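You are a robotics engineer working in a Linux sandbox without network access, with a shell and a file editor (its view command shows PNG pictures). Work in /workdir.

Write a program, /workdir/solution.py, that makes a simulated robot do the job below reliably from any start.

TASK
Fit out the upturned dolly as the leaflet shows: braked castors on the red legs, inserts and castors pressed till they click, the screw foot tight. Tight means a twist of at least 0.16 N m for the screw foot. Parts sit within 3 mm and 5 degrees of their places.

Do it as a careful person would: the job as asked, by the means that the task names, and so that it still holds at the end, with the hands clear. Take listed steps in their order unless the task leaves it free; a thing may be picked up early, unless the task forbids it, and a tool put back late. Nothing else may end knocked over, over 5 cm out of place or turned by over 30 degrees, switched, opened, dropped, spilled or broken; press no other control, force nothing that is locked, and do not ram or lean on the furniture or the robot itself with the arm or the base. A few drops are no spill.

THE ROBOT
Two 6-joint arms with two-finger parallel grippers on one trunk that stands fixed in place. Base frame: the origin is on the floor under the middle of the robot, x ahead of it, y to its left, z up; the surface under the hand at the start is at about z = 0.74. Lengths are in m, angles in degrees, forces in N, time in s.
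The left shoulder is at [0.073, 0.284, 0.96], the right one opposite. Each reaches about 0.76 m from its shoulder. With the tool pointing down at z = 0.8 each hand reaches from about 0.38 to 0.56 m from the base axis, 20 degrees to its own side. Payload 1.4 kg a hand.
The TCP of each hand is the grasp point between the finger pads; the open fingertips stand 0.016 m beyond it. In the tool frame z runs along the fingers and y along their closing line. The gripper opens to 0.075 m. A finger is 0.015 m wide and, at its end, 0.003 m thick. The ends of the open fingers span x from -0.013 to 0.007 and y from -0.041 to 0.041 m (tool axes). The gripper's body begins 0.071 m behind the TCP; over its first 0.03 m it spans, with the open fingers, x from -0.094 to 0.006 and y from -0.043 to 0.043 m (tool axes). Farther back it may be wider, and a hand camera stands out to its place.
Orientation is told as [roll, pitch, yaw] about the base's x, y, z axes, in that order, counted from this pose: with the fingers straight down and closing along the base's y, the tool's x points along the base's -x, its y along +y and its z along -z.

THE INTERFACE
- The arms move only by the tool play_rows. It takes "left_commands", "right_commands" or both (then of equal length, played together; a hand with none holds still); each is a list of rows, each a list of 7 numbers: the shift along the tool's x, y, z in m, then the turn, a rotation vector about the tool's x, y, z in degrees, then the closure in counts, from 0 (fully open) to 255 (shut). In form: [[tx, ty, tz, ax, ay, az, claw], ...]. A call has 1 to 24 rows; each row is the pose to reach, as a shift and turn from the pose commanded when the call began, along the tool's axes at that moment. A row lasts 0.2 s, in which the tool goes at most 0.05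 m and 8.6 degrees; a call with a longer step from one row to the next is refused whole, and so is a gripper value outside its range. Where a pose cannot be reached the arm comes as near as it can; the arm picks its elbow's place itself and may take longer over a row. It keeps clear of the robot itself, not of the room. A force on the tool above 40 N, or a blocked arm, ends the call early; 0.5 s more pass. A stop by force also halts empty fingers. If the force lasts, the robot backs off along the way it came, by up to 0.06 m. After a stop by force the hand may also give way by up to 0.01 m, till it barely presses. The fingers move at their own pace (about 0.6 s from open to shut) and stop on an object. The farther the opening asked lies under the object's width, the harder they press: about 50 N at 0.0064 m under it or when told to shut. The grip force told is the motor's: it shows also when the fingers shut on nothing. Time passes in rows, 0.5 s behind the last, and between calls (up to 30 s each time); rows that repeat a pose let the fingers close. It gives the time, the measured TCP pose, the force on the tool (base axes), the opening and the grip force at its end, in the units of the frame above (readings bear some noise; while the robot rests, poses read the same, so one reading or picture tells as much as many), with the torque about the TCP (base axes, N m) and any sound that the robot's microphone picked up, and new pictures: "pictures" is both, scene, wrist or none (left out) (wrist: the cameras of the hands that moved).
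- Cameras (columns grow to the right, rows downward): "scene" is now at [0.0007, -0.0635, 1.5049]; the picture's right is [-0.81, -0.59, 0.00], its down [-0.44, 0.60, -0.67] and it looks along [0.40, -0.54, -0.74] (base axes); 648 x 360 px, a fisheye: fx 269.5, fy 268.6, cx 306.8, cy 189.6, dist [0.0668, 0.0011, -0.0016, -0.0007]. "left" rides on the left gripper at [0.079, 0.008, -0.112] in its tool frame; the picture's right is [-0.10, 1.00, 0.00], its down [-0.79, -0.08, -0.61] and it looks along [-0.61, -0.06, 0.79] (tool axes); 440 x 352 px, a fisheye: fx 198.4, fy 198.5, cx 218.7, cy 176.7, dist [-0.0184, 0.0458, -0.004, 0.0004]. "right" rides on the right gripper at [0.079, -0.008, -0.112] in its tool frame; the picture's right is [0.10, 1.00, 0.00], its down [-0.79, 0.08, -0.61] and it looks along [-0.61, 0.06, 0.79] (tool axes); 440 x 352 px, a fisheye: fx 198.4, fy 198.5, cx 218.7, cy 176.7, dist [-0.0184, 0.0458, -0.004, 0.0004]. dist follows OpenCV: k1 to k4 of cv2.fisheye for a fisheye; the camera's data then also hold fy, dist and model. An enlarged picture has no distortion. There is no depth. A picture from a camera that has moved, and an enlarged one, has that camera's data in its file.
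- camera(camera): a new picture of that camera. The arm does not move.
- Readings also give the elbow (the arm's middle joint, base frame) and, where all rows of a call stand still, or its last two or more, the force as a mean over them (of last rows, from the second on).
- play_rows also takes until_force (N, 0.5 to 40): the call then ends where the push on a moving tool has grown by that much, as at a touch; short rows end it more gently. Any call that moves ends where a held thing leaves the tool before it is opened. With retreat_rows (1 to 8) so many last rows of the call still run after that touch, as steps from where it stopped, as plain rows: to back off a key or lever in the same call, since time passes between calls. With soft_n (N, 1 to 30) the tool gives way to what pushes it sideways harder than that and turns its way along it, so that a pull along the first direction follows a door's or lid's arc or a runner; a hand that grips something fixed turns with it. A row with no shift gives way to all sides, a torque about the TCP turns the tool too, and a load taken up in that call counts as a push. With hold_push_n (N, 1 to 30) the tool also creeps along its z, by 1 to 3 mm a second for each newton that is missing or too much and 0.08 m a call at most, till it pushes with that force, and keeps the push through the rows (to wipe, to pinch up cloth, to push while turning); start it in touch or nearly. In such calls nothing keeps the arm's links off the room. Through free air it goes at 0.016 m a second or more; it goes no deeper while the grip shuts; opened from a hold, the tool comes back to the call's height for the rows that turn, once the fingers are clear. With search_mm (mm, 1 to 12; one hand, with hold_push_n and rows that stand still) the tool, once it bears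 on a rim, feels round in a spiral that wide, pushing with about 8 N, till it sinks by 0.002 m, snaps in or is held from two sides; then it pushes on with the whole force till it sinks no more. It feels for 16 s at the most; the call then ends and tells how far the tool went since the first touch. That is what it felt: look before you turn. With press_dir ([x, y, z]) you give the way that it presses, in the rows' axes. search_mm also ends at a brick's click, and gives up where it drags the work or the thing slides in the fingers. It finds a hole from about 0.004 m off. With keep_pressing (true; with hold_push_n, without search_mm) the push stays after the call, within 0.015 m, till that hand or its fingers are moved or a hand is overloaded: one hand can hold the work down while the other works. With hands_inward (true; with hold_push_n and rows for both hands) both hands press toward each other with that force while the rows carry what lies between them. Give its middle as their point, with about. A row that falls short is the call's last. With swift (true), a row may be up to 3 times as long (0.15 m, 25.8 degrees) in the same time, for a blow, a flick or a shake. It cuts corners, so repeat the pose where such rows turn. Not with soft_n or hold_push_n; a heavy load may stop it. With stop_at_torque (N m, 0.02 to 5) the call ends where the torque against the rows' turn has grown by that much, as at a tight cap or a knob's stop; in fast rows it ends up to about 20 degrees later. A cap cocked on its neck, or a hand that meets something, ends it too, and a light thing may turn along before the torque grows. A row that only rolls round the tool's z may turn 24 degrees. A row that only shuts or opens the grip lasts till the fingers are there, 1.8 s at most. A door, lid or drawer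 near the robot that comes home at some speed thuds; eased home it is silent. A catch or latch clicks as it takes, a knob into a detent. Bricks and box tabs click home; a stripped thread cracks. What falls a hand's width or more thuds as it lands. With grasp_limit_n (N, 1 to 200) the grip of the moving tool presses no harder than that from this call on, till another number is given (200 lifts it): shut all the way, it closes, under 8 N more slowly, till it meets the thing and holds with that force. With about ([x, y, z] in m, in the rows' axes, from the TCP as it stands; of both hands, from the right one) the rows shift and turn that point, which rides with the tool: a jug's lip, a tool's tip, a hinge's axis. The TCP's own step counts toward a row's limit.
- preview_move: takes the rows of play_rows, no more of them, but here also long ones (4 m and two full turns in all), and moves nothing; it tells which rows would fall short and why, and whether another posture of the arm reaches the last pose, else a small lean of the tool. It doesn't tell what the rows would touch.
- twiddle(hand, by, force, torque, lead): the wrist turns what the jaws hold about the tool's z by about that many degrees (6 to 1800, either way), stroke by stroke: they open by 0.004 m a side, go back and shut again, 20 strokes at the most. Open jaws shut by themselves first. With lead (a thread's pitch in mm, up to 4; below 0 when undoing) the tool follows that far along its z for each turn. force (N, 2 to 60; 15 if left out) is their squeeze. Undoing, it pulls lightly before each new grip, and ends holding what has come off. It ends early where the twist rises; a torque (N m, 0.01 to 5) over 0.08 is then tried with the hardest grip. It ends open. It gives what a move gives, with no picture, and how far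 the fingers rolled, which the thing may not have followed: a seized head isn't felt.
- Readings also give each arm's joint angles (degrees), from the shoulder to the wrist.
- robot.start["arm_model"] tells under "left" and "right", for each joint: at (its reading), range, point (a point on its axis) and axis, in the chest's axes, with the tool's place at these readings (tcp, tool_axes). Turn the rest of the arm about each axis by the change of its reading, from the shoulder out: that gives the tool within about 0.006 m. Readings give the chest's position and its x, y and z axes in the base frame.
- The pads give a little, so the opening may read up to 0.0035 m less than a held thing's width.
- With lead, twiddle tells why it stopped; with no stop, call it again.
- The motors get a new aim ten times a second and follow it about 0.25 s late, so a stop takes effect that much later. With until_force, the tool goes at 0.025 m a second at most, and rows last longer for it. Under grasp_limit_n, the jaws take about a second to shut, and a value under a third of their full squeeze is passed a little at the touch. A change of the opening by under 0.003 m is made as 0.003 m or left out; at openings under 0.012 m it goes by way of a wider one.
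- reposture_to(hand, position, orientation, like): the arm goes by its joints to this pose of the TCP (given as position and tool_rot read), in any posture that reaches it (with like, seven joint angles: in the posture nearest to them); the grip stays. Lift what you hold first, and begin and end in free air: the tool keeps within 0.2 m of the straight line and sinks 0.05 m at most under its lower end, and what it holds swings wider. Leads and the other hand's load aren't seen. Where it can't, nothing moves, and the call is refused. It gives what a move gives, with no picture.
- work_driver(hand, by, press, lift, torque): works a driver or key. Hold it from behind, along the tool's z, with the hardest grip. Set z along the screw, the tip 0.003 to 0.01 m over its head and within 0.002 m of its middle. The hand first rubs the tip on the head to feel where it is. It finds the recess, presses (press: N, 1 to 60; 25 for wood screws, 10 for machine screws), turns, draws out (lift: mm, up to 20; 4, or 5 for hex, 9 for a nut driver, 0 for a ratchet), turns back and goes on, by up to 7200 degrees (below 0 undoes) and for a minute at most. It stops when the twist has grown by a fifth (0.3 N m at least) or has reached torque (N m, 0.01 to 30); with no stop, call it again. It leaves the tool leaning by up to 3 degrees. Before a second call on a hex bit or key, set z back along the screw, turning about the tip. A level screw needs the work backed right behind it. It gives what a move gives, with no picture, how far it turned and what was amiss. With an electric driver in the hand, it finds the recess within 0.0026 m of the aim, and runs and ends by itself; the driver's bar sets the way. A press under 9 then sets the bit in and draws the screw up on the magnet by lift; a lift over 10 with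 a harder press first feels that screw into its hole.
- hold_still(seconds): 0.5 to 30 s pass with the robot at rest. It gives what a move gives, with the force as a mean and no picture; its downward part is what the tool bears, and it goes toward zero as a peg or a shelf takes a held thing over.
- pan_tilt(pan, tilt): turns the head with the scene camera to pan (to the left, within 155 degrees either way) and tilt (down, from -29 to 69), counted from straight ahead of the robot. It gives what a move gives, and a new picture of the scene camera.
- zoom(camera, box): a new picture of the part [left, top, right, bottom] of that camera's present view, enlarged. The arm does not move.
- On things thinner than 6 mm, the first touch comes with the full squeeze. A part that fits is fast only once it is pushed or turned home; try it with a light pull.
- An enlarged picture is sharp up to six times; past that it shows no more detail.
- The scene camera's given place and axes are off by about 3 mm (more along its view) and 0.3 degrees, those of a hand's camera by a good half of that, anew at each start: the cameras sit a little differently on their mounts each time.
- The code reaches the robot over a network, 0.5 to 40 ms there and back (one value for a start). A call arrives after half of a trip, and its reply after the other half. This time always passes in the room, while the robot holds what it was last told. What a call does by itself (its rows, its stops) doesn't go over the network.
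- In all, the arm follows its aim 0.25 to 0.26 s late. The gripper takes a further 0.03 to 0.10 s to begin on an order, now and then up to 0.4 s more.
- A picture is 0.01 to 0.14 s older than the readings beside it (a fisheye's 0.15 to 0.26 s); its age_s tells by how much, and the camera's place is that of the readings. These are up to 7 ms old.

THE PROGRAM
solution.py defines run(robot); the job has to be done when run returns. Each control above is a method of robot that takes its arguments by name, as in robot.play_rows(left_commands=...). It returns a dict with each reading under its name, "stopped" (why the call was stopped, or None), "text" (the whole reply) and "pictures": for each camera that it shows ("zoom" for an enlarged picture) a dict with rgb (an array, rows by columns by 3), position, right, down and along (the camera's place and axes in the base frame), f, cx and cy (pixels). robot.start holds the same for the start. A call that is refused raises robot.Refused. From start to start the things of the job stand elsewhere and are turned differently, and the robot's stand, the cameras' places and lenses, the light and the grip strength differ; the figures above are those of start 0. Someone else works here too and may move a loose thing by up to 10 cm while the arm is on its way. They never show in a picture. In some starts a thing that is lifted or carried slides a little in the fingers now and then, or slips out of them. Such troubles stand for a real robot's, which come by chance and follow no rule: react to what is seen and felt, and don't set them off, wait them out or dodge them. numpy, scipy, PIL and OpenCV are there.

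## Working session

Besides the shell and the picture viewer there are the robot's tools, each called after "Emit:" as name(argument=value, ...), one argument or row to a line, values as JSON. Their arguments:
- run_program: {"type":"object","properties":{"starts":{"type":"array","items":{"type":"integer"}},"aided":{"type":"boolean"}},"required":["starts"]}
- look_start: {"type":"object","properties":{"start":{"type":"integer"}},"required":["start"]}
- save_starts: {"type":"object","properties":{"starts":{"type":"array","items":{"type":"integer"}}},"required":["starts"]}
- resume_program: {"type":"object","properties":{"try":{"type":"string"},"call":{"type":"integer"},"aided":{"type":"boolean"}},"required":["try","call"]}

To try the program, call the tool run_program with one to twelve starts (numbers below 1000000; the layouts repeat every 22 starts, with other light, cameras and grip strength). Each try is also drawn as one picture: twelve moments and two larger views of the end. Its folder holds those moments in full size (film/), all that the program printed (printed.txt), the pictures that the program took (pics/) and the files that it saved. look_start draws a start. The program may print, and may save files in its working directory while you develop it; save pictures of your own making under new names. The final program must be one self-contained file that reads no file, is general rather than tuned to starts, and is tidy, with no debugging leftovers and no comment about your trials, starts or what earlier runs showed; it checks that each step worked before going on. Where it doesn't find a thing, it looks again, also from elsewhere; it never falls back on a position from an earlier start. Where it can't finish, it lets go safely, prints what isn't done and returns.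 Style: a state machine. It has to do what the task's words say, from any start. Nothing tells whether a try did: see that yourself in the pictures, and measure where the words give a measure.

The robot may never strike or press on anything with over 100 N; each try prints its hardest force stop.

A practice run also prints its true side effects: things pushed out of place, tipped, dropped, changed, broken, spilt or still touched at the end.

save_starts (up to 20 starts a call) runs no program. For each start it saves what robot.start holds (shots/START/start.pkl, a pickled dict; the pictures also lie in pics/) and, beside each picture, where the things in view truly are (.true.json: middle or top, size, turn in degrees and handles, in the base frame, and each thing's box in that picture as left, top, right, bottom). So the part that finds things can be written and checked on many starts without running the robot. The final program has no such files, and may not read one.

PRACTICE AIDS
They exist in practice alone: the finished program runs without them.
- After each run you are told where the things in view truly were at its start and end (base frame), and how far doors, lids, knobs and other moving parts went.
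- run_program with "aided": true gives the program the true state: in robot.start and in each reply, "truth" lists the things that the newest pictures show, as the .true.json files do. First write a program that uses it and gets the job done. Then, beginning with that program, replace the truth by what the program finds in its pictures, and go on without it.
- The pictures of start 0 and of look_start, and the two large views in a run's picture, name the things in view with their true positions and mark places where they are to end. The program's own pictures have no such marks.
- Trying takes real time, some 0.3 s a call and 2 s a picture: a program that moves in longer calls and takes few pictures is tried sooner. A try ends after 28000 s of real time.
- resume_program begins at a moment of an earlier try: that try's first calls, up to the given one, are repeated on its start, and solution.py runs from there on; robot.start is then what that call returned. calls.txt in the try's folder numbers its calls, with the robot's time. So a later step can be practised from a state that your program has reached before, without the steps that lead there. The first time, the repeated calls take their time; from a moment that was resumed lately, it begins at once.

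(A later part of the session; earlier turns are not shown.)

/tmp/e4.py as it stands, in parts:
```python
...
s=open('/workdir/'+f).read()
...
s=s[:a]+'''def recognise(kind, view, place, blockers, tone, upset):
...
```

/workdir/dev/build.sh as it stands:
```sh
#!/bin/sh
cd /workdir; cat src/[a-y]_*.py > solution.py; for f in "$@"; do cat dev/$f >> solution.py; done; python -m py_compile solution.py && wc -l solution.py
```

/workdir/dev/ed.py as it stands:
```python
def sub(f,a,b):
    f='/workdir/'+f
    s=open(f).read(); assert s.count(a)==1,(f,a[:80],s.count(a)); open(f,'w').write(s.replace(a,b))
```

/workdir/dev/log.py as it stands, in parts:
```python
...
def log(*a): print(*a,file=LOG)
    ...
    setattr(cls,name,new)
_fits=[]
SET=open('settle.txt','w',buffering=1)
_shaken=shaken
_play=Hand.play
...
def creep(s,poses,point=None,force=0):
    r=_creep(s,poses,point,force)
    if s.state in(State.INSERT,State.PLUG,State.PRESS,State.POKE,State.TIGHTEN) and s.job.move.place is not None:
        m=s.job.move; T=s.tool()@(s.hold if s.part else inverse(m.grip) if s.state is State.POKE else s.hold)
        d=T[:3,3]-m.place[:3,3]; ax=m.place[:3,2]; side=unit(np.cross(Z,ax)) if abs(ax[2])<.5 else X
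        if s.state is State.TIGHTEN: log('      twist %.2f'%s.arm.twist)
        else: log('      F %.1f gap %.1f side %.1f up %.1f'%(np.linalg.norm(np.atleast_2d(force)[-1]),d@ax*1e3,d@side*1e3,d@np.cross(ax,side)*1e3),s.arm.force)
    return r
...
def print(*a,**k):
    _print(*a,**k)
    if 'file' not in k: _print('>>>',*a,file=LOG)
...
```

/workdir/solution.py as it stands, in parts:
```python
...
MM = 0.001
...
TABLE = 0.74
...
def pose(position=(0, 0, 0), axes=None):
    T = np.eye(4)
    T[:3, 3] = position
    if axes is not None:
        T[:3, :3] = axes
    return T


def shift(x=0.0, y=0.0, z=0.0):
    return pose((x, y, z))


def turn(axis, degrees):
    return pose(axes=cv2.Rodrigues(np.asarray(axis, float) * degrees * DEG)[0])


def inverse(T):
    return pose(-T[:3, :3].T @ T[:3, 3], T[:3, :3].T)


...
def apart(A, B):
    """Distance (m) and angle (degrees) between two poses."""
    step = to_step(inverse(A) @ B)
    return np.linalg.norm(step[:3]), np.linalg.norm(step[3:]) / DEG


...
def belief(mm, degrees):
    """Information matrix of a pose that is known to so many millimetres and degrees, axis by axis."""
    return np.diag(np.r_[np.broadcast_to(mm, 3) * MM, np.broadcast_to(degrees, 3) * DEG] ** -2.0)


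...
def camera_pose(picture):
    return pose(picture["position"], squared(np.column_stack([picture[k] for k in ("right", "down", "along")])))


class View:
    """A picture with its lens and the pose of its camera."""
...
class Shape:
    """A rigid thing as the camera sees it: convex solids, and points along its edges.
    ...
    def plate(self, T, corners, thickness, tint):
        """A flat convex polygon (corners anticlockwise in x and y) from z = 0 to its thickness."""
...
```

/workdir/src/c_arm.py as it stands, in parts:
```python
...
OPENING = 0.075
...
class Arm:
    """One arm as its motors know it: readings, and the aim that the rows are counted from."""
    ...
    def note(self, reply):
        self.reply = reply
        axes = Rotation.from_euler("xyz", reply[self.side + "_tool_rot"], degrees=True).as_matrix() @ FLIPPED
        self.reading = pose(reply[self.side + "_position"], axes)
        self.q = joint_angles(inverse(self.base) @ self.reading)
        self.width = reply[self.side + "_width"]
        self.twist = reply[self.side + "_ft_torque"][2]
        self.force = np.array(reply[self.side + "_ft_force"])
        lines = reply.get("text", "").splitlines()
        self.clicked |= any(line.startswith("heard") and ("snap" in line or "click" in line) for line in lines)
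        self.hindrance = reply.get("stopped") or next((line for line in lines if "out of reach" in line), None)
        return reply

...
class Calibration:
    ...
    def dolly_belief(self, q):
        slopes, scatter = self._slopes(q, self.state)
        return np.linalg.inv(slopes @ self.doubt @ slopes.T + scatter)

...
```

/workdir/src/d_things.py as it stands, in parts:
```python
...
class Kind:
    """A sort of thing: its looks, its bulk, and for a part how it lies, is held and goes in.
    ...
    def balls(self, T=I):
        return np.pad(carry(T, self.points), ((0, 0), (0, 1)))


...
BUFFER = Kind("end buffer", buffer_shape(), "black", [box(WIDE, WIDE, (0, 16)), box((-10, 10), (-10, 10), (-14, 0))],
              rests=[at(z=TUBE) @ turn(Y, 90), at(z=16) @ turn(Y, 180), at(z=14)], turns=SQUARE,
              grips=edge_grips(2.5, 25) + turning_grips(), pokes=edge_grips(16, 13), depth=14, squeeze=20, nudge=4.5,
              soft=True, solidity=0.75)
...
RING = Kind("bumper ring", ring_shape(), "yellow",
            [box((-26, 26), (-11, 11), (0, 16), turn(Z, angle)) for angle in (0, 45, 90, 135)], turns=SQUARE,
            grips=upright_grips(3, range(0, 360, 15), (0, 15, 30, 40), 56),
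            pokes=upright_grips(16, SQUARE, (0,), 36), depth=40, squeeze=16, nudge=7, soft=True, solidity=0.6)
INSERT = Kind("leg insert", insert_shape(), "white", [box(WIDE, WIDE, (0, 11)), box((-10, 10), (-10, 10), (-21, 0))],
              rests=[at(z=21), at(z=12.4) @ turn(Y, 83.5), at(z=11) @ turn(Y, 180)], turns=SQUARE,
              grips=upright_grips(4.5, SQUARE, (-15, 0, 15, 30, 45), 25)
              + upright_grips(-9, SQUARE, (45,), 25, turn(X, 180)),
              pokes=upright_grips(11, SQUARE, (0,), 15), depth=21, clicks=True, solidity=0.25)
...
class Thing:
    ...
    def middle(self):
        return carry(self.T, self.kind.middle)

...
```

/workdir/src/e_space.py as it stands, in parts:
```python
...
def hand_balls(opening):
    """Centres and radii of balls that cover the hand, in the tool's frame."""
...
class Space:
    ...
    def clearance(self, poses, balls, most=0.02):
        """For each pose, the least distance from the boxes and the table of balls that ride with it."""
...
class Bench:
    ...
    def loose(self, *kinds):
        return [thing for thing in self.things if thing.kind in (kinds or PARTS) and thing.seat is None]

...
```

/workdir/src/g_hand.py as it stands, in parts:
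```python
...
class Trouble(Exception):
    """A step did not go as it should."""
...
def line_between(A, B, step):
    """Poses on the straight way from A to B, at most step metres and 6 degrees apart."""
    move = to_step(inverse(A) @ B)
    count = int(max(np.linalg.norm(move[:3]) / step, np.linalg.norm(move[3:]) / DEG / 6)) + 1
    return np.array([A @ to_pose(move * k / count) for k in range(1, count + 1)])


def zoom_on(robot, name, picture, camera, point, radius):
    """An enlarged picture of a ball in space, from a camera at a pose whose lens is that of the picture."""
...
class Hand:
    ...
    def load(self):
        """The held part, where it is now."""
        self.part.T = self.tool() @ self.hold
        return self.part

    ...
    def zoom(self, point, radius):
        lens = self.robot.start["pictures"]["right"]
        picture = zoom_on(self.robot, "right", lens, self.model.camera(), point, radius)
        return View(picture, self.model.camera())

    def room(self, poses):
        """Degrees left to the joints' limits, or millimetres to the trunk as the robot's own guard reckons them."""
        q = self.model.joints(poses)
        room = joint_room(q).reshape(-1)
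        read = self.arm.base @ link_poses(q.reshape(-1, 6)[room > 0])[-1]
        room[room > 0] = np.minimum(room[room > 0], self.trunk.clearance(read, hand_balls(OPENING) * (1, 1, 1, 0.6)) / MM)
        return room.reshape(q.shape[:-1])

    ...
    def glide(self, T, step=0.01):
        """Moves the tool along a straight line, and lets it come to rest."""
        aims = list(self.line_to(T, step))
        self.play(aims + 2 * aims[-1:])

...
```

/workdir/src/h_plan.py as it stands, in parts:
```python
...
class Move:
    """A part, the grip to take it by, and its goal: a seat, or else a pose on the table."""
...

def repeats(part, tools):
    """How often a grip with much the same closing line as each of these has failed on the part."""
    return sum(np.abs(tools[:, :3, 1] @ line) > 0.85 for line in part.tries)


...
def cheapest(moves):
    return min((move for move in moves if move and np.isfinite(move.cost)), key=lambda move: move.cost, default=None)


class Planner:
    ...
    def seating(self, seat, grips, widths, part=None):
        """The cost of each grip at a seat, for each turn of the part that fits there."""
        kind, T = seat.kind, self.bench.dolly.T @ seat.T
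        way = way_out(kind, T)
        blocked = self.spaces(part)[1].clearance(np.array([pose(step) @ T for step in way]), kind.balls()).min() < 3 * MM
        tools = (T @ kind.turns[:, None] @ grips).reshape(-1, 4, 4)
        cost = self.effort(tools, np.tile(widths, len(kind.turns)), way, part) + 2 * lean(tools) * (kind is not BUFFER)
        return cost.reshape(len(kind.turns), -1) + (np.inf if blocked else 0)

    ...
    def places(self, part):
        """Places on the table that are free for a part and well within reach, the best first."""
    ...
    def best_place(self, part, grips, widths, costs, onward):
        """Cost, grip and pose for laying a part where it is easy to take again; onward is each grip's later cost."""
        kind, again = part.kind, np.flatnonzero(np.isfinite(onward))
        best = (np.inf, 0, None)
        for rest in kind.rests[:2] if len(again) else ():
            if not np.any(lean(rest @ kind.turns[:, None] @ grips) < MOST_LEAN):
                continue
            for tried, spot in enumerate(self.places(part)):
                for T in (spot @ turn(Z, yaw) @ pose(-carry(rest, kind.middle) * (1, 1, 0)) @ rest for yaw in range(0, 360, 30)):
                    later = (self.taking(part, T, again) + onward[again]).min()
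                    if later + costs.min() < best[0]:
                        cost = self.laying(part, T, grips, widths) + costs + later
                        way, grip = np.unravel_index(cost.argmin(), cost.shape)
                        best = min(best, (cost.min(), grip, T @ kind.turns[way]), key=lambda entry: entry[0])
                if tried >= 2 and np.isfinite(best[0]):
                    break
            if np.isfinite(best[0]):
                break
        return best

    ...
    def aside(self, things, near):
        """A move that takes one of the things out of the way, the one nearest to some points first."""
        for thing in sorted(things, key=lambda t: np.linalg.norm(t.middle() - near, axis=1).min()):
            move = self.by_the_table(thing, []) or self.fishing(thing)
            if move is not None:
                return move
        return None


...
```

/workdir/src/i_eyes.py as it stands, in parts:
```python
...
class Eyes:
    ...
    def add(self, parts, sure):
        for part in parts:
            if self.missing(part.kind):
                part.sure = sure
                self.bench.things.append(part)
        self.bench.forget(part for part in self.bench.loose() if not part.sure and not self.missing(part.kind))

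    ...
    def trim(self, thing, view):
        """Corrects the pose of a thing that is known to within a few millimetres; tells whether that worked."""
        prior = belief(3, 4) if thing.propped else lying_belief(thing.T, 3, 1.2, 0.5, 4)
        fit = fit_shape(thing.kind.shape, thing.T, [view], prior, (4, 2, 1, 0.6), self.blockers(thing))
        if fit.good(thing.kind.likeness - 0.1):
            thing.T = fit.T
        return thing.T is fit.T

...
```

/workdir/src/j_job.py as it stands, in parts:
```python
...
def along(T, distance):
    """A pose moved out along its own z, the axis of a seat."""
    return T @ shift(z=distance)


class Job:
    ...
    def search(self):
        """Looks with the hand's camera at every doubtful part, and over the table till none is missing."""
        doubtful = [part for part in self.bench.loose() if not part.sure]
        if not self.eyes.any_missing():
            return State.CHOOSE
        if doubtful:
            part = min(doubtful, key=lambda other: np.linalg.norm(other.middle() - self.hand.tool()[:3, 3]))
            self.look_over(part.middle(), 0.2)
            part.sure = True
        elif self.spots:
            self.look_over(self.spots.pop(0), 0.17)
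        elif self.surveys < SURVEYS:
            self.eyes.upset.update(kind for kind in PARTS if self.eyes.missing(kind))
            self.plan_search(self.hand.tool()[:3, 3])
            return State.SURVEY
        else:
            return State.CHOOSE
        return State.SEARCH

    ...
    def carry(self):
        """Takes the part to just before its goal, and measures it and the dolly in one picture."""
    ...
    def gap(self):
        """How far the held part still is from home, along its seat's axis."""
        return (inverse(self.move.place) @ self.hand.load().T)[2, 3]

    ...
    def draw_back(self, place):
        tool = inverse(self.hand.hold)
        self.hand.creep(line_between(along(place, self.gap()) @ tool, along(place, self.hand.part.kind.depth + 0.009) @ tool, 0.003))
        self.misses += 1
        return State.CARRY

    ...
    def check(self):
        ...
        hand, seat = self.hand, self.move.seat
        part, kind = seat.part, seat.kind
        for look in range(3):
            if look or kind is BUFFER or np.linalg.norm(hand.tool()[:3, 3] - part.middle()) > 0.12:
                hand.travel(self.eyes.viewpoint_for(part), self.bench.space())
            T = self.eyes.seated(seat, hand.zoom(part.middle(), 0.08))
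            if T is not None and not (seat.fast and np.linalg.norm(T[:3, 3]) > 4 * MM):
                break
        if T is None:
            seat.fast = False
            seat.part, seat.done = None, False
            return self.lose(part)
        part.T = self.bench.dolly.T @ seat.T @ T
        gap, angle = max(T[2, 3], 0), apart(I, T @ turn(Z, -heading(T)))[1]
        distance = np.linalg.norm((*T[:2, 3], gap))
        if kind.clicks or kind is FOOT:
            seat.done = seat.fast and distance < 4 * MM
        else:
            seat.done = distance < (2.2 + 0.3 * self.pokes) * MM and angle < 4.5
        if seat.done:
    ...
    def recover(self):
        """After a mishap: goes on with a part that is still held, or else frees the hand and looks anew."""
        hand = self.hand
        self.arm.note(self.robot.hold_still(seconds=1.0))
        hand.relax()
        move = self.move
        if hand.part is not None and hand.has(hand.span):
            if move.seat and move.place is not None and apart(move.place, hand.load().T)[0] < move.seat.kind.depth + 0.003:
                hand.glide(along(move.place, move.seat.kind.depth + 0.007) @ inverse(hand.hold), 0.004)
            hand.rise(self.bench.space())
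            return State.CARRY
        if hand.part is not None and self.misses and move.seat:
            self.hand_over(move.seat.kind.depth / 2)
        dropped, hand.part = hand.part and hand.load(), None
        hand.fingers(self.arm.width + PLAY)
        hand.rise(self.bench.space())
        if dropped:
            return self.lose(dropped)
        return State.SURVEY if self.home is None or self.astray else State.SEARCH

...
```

```bash
cd /workdir; awk 'length>120 {print FILENAME":"FNR": "$0}' src/*.py; python -m pyflakes --version; python -m black --version; python -m pycodestyle --version
```

```text
src/d_things.py:186: LEAFLET = Kind("leaflet", Shape(8 * MM).plate(turn(Y, -60), np.array([(0, -210), (297, -210), (297, 210), (0, 210)]) * MM,
src/e_space.py:6: HAND_BALLS = np.array([(x, y, z, 2) for x in np.linspace(-92, 5, 6) for y in np.linspace(-46, 46, 5) for z in (-62, -96)]
src/g_hand.py:92:         room[room > 0] = np.minimum(room[room > 0], self.trunk.clearance(read, hand_balls(OPENING) * (1, 1, 1, 0.6)) / MM)
src/g_hand.py:149:             corners = ([start, goal] if attempt == 0 else [start, (start + goal) / 2 + lifts[0], goal] if attempt % 3 == 1
src/g_hand.py:151:             path = np.vstack([np.linspace(a, b, int(np.abs(b - a).max() / 1.5) + 2) for a, b in zip(corners, corners[1:])])
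src/g_hand.py:200:         options = sorted(itertools.product((0, -25, 25, -55, 55, -85, 85), (0, 10, 20, 30, 40, -10, -20), (1, 0.8, 0.6)),
src/h_plan.py:99:         blocked = self.spaces(part)[1].clearance(np.array([pose(step) @ T for step in way]), kind.balls()).min() < 3 * MM
src/h_plan.py:115:         spots = np.array([shift(x, y, TABLE) for x in np.arange(0.22, 0.5, 0.025) for y in np.arange(-0.76, 0.05, 0.025)])
src/h_plan.py:137:                 for T in (spot @ turn(Z, yaw) @ pose(-carry(rest, kind.middle) * (1, 1, 0)) @ rest for yaw in range(0, 360, 30)):
src/h_plan.py:162:                 return Move(cost.min(), hand.part, inverse(hand.hold), move.width, place=spot @ tools[cost.argmin()] @ hand.hold)
src/h_plan.py:171:         return Move(cost + 40, part, kind.grips[first[grip]], kind.widths[first[grip]], place=T) if T is not None else None
src/h_plan.py:199:         return cheapest([Move(cost.min(), seat.part, kind.pokes[cost.argmin()], kind.poke_widths[cost.argmin()], seat, T)])
src/h_plan.py:256:         for thing in sorted(bench.loose(BUFFER, INSERT, RING), key=lambda t: np.linalg.norm(t.middle() - targets, axis=1).min()):
src/i_eyes.py:28:         return [View(picture)] + [View(zoom_on(robot, "scene", picture, camera_pose(picture), np.array([0.42, y, TABLE]), 0.27))
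src/i_eyes.py:112:             prior = np.linalg.inv(np.linalg.inv(model.dolly_belief(q) / 9) + np.linalg.inv(belief((8, 8, 1), (0.1, 0.1, 3))))
src/j_job.py:174:         if part is not self.bench.dolly and not self.eyes.trim(part, hand.zoom(part.middle(), part.kind.radius + 0.015)):
src/j_job.py:305:         self.hand.creep(line_between(along(place, self.gap()) @ tool, along(place, self.hand.part.kind.depth + 0.009) @ tool, 0.003))
src/j_job.py:440:             if move.seat and move.place is not None and apart(move.place, hand.load().T)[0] < move.seat.kind.depth + 0.003:
python3.13: No module named pyflakes
python3.13: No module named black
python3.13: No module named pycodestyle
```

```bash
cd /workdir/dev; cat > e5.py <<'EOF'
from ed import sub
sub('src/d_things.py','''LEAFLET = Kind("leaflet", Shape(8 * MM).plate(turn(Y, -60), np.array([(0, -210), (297, -210), (297, 210), (0, 210)]) * MM,
                                              0.5 * MM, "paper"), "white",
''','''SHEET = np.array([(0, -210), (297, -210), (297, 210), (0, 210)]) * MM
LEAFLET = Kind("leaflet", Shape(8 * MM).plate(turn(Y, -60), SHEET, 0.5 * MM, "paper"), "white",
''')
sub('src/e_space.py','''HAND_BALLS = np.array([(x, y, z, 2) for x in np.linspace(-92, 5, 6) for y in np.linspace(-46, 46, 5) for z in (-62, -96)]
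''','''HAND_BALLS = np.array(list(itertools.product(np.linspace(-92, 5, 6), np.linspace(-46, 46, 5), (-62, -96), (2,)))
''')
sub('src/g_hand.py','''        room[room > 0] = np.minimum(room[room > 0], self.trunk.clearance(read, hand_balls(OPENING) * (1, 1, 1, 0.6)) / MM)
''','''        balls = hand_balls(OPENING) * (1, 1, 1, 0.6)
        room[room > 0] = np.minimum(room[room > 0], self.trunk.clearance(read, balls) / MM)
''')
sub('src/g_hand.py','''            corners = ([start, goal] if attempt == 0 else [start, (start + goal) / 2 + lifts[0], goal] if attempt % 3 == 1
                       else [start, start + lifts[0], goal + lifts[1], goal])
            path = np.vstack([np.linspace(a, b, int(np.abs(b - a).max() / 1.5) + 2) for a, b in zip(corners, corners[1:])])
''','''            detour = [(start + goal) / 2 + lifts[0]] if attempt % 3 == 1 else [start + lifts[0], goal + lifts[1]]
            corners = [start, *detour, goal] if attempt else [start, goal]
            path = np.vstack([np.linspace(a, b, int(np.abs(b - a).max() / 1.5) + 2)
                              for a, b in zip(corners, corners[1:])])
''')
sub('src/g_hand.py','''        options = sorted(itertools.product((0, -25, 25, -55, 55, -85, 85), (0, 10, 20, 30, 40, -10, -20), (1, 0.8, 0.6)),
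                         key=lambda o: abs(o[0]) / 2 + abs(o[1]) + 70 * (1 - o[2]))
''','''        swings, tilts, shares = (0, -25, 25, -55, 55, -85, 85), (0, 10, 20, 30, 40, -10, -20), (1, 0.8, 0.6)
        options = sorted(itertools.product(swings, tilts, shares),
                         key=lambda option: abs(option[0]) / 2 + abs(option[1]) + 70 * (1 - option[2]))
''')
sub('src/h_plan.py','''        blocked = self.spaces(part)[1].clearance(np.array([pose(step) @ T for step in way]), kind.balls()).min() < 3 * MM
''','''        gaps = self.spaces(part)[1].clearance(np.array([pose(step) @ T for step in way]), kind.balls())
''')
sub('src/h_plan.py','''(np.inf if blocked else 0)''','''(np.inf if gaps.min() < 3 * MM else 0)''')
sub('src/h_plan.py','''        spots = np.array([shift(x, y, TABLE) for x in np.arange(0.22, 0.5, 0.025) for y in np.arange(-0.76, 0.05, 0.025)])
''','''        spots = np.array([shift(x, y, TABLE) for x in np.arange(0.22, 0.5, 0.025)
                          for y in np.arange(-0.76, 0.05, 0.025)])
''')
sub('src/h_plan.py','''            for tried, spot in enumerate(self.places(part)):
                for T in (spot @ turn(Z, yaw) @ pose(-carry(rest, kind.middle) * (1, 1, 0)) @ rest for yaw in range(0, 360, 30)):
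''','''            centred = pose(-carry(rest, kind.middle) * (1, 1, 0)) @ rest
            for tried, spot in enumerate(self.places(part)):
                for T in (spot @ turn(Z, yaw) @ centred for yaw in range(0, 360, 30)):
''')
sub('src/h_plan.py','''                return Move(cost.min(), hand.part, inverse(hand.hold), move.width, place=spot @ tools[cost.argmin()] @ hand.hold)
''','''                place = spot @ tools[cost.argmin()] @ hand.hold
                return Move(cost.min(), hand.part, inverse(hand.hold), move.width, place=place)
''')
sub('src/h_plan.py','''        return Move(cost + 40, part, kind.grips[first[grip]], kind.widths[first[grip]], place=T) if T is not None else None
''','''        if T is None:
            return None
        return Move(cost + 40, part, kind.grips[first[grip]], kind.widths[first[grip]], place=T)
''')
sub('src/h_plan.py','''        return cheapest([Move(cost.min(), seat.part, kind.pokes[cost.argmin()], kind.poke_widths[cost.argmin()], seat, T)])
''','''        k = cost.argmin()
        return cheapest([Move(cost[k], seat.part, kind.pokes[k], kind.poke_widths[k], seat, T)])
''')
sub('src/h_plan.py','''        for thing in sorted(bench.loose(BUFFER, INSERT, RING), key=lambda t: np.linalg.norm(t.middle() - targets, axis=1).min()):
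''','''        for thing in nearest_first(bench.loose(BUFFER, INSERT, RING), targets):
''')
sub('src/h_plan.py','''        for thing in sorted(things, key=lambda t: np.linalg.norm(t.middle() - near, axis=1).min()):
''','''        for thing in nearest_first(things, near):
''')
sub('src/h_plan.py','''def repeats(part, tools):''','''def nearest_first(things, points):
    return sorted(things, key=lambda thing: np.linalg.norm(thing.middle() - points, axis=-1).min())


def repeats(part, tools):''')
sub('src/j_job.py','''            part = min(doubtful, key=lambda other: np.linalg.norm(other.middle() - self.hand.tool()[:3, 3]))
''','''            part = nearest_first(doubtful, self.hand.tool()[:3, 3])[0]
''')
sub('src/i_eyes.py','''        return [View(picture)] + [View(zoom_on(robot, "scene", picture, camera_pose(picture), np.array([0.42, y, TABLE]), 0.27))
                                  for y in (-0.38, -0.06, -0.68)]
''','''        zooms = [zoom_on(robot, "scene", picture, camera_pose(picture), np.array([0.42, y, TABLE]), 0.27)
                 for y in (-0.38, -0.06, -0.68)]
        return [View(each) for each in [picture] + zooms]
''')
sub('src/i_eyes.py','''            prior = np.linalg.inv(np.linalg.inv(model.dolly_belief(q) / 9) + np.linalg.inv(belief((8, 8, 1), (0.1, 0.1, 3))))
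''','''            pushed = np.linalg.inv(belief((8, 8, 1), (0.1, 0.1, 3)))
            prior = np.linalg.inv(np.linalg.inv(model.dolly_belief(q) / 9) + pushed)
''')
sub('src/j_job.py','''        if part is not self.bench.dolly and not self.eyes.trim(part, hand.zoom(part.middle(), part.kind.radius + 0.015)):
            raise Trouble(f"the {part.kind.name} is no longer before the fingers")
''','''        if part is not self.bench.dolly:
            if not self.eyes.trim(part, hand.zoom(part.middle(), part.kind.radius + 0.015)):
                raise Trouble(f"the {part.kind.name} is no longer before the fingers")
''')
sub('src/j_job.py','''        tool = inverse(self.hand.hold)
        self.hand.creep(line_between(along(place, self.gap()) @ tool, along(place, self.hand.part.kind.depth + 0.009) @ tool, 0.003))
''','''        """Takes a part that has not gone in off its seat, for another try."""
        tool, clear = inverse(self.hand.hold), self.hand.part.kind.depth + 0.009
        self.hand.creep(line_between(along(place, self.gap()) @ tool, along(place, clear) @ tool, 0.003))
''')
sub('src/j_job.py','''            if move.seat and move.place is not None and apart(move.place, hand.load().T)[0] < move.seat.kind.depth + 0.003:
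                hand.glide(along(move.place, move.seat.kind.depth + 0.007) @ inverse(hand.hold), 0.004)
''','''            depth = hand.part.kind.depth
            if move.seat and move.place is not None and apart(move.place, hand.load().T)[0] < depth + 0.003:
                hand.glide(along(move.place, depth + 0.007) @ inverse(hand.hold), 0.004)
''')
sub('src/c_arm.py','''        self.force = np.array(reply[self.side + "_ft_force"])
''','')
sub('dev/log.py','''_fits=[]
''','''_fits=[]
Arm.force=property(lambda s: np.array(s.reply[s.side+'_ft_force']))
''')
EOF
python e5.py; cd ..; awk 'length>120 {print FILENAME":"FNR": "$0}' src/*.py; dev/build.sh; cat > dev/lint.py <<'EOF'
import ast,re,builtins,sys
src=open('/workdir/solution.py').read(); t=ast.parse(src)
words=re.findall(r'[A-Za-z_]\w*',src)
from collections import Counter
c=Counter(words)
defs=set()
for n in ast.walk(t):
    if isinstance(n,(ast.FunctionDef,ast.ClassDef)): defs.add(n.name)
    elif isinstance(n,ast.Name) and isinstance(n.ctx,ast.Store): defs.add(n.id)
    elif isinstance(n,ast.Attribute) and isinstance(n.ctx,ast.Store): defs.add(n.attr)
    elif isinstance(n,ast.alias): defs.add(n.asname or n.name)
    elif isinstance(n,ast.arg): defs.add(n.arg)
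print('once:',sorted(d for d in defs if c[d]==1))
print('undefined:',sorted({n.id for n in ast.walk(t) if isinstance(n,ast.Name) and isinstance(n.ctx,ast.Load)}-defs-set(dir(builtins))))
for f in ast.walk(t):
    if isinstance(f,ast.FunctionDef):
        st={n.id for n in ast.walk(f) if isinstance(n,ast.Name) and isinstance(n.ctx,ast.Store)}|{a.arg for a in f.args.args}
        ld={n.id for n in ast.walk(f) if isinstance(n,ast.Name) and isinstance(n.ctx,ast.Load)}
        u=st-ld-{'_','self'}
        if u: print('unused in',f.name,u)
stored={n.attr for n in ast.walk(t) if isinstance(n,ast.Attribute) and isinstance(n.ctx,ast.Store)}
print('attr never read',stored-{n.attr for n in ast.walk(t) if isinstance(n,ast.Attribute) and isinstance(n.ctx,ast.Load)})
EOF
python dev/lint.py
```

```text
2290 solution.py
once: ['check', 'choose', 'grasp', 'plug', 'poke', 'press', 'recover', 'release', 'survey', 'tighten']
undefined: ['trouble']
attr never read set()
```

```bash
cd /workdir; dev/build.sh log.py
```

```text
2405 solution.py
```

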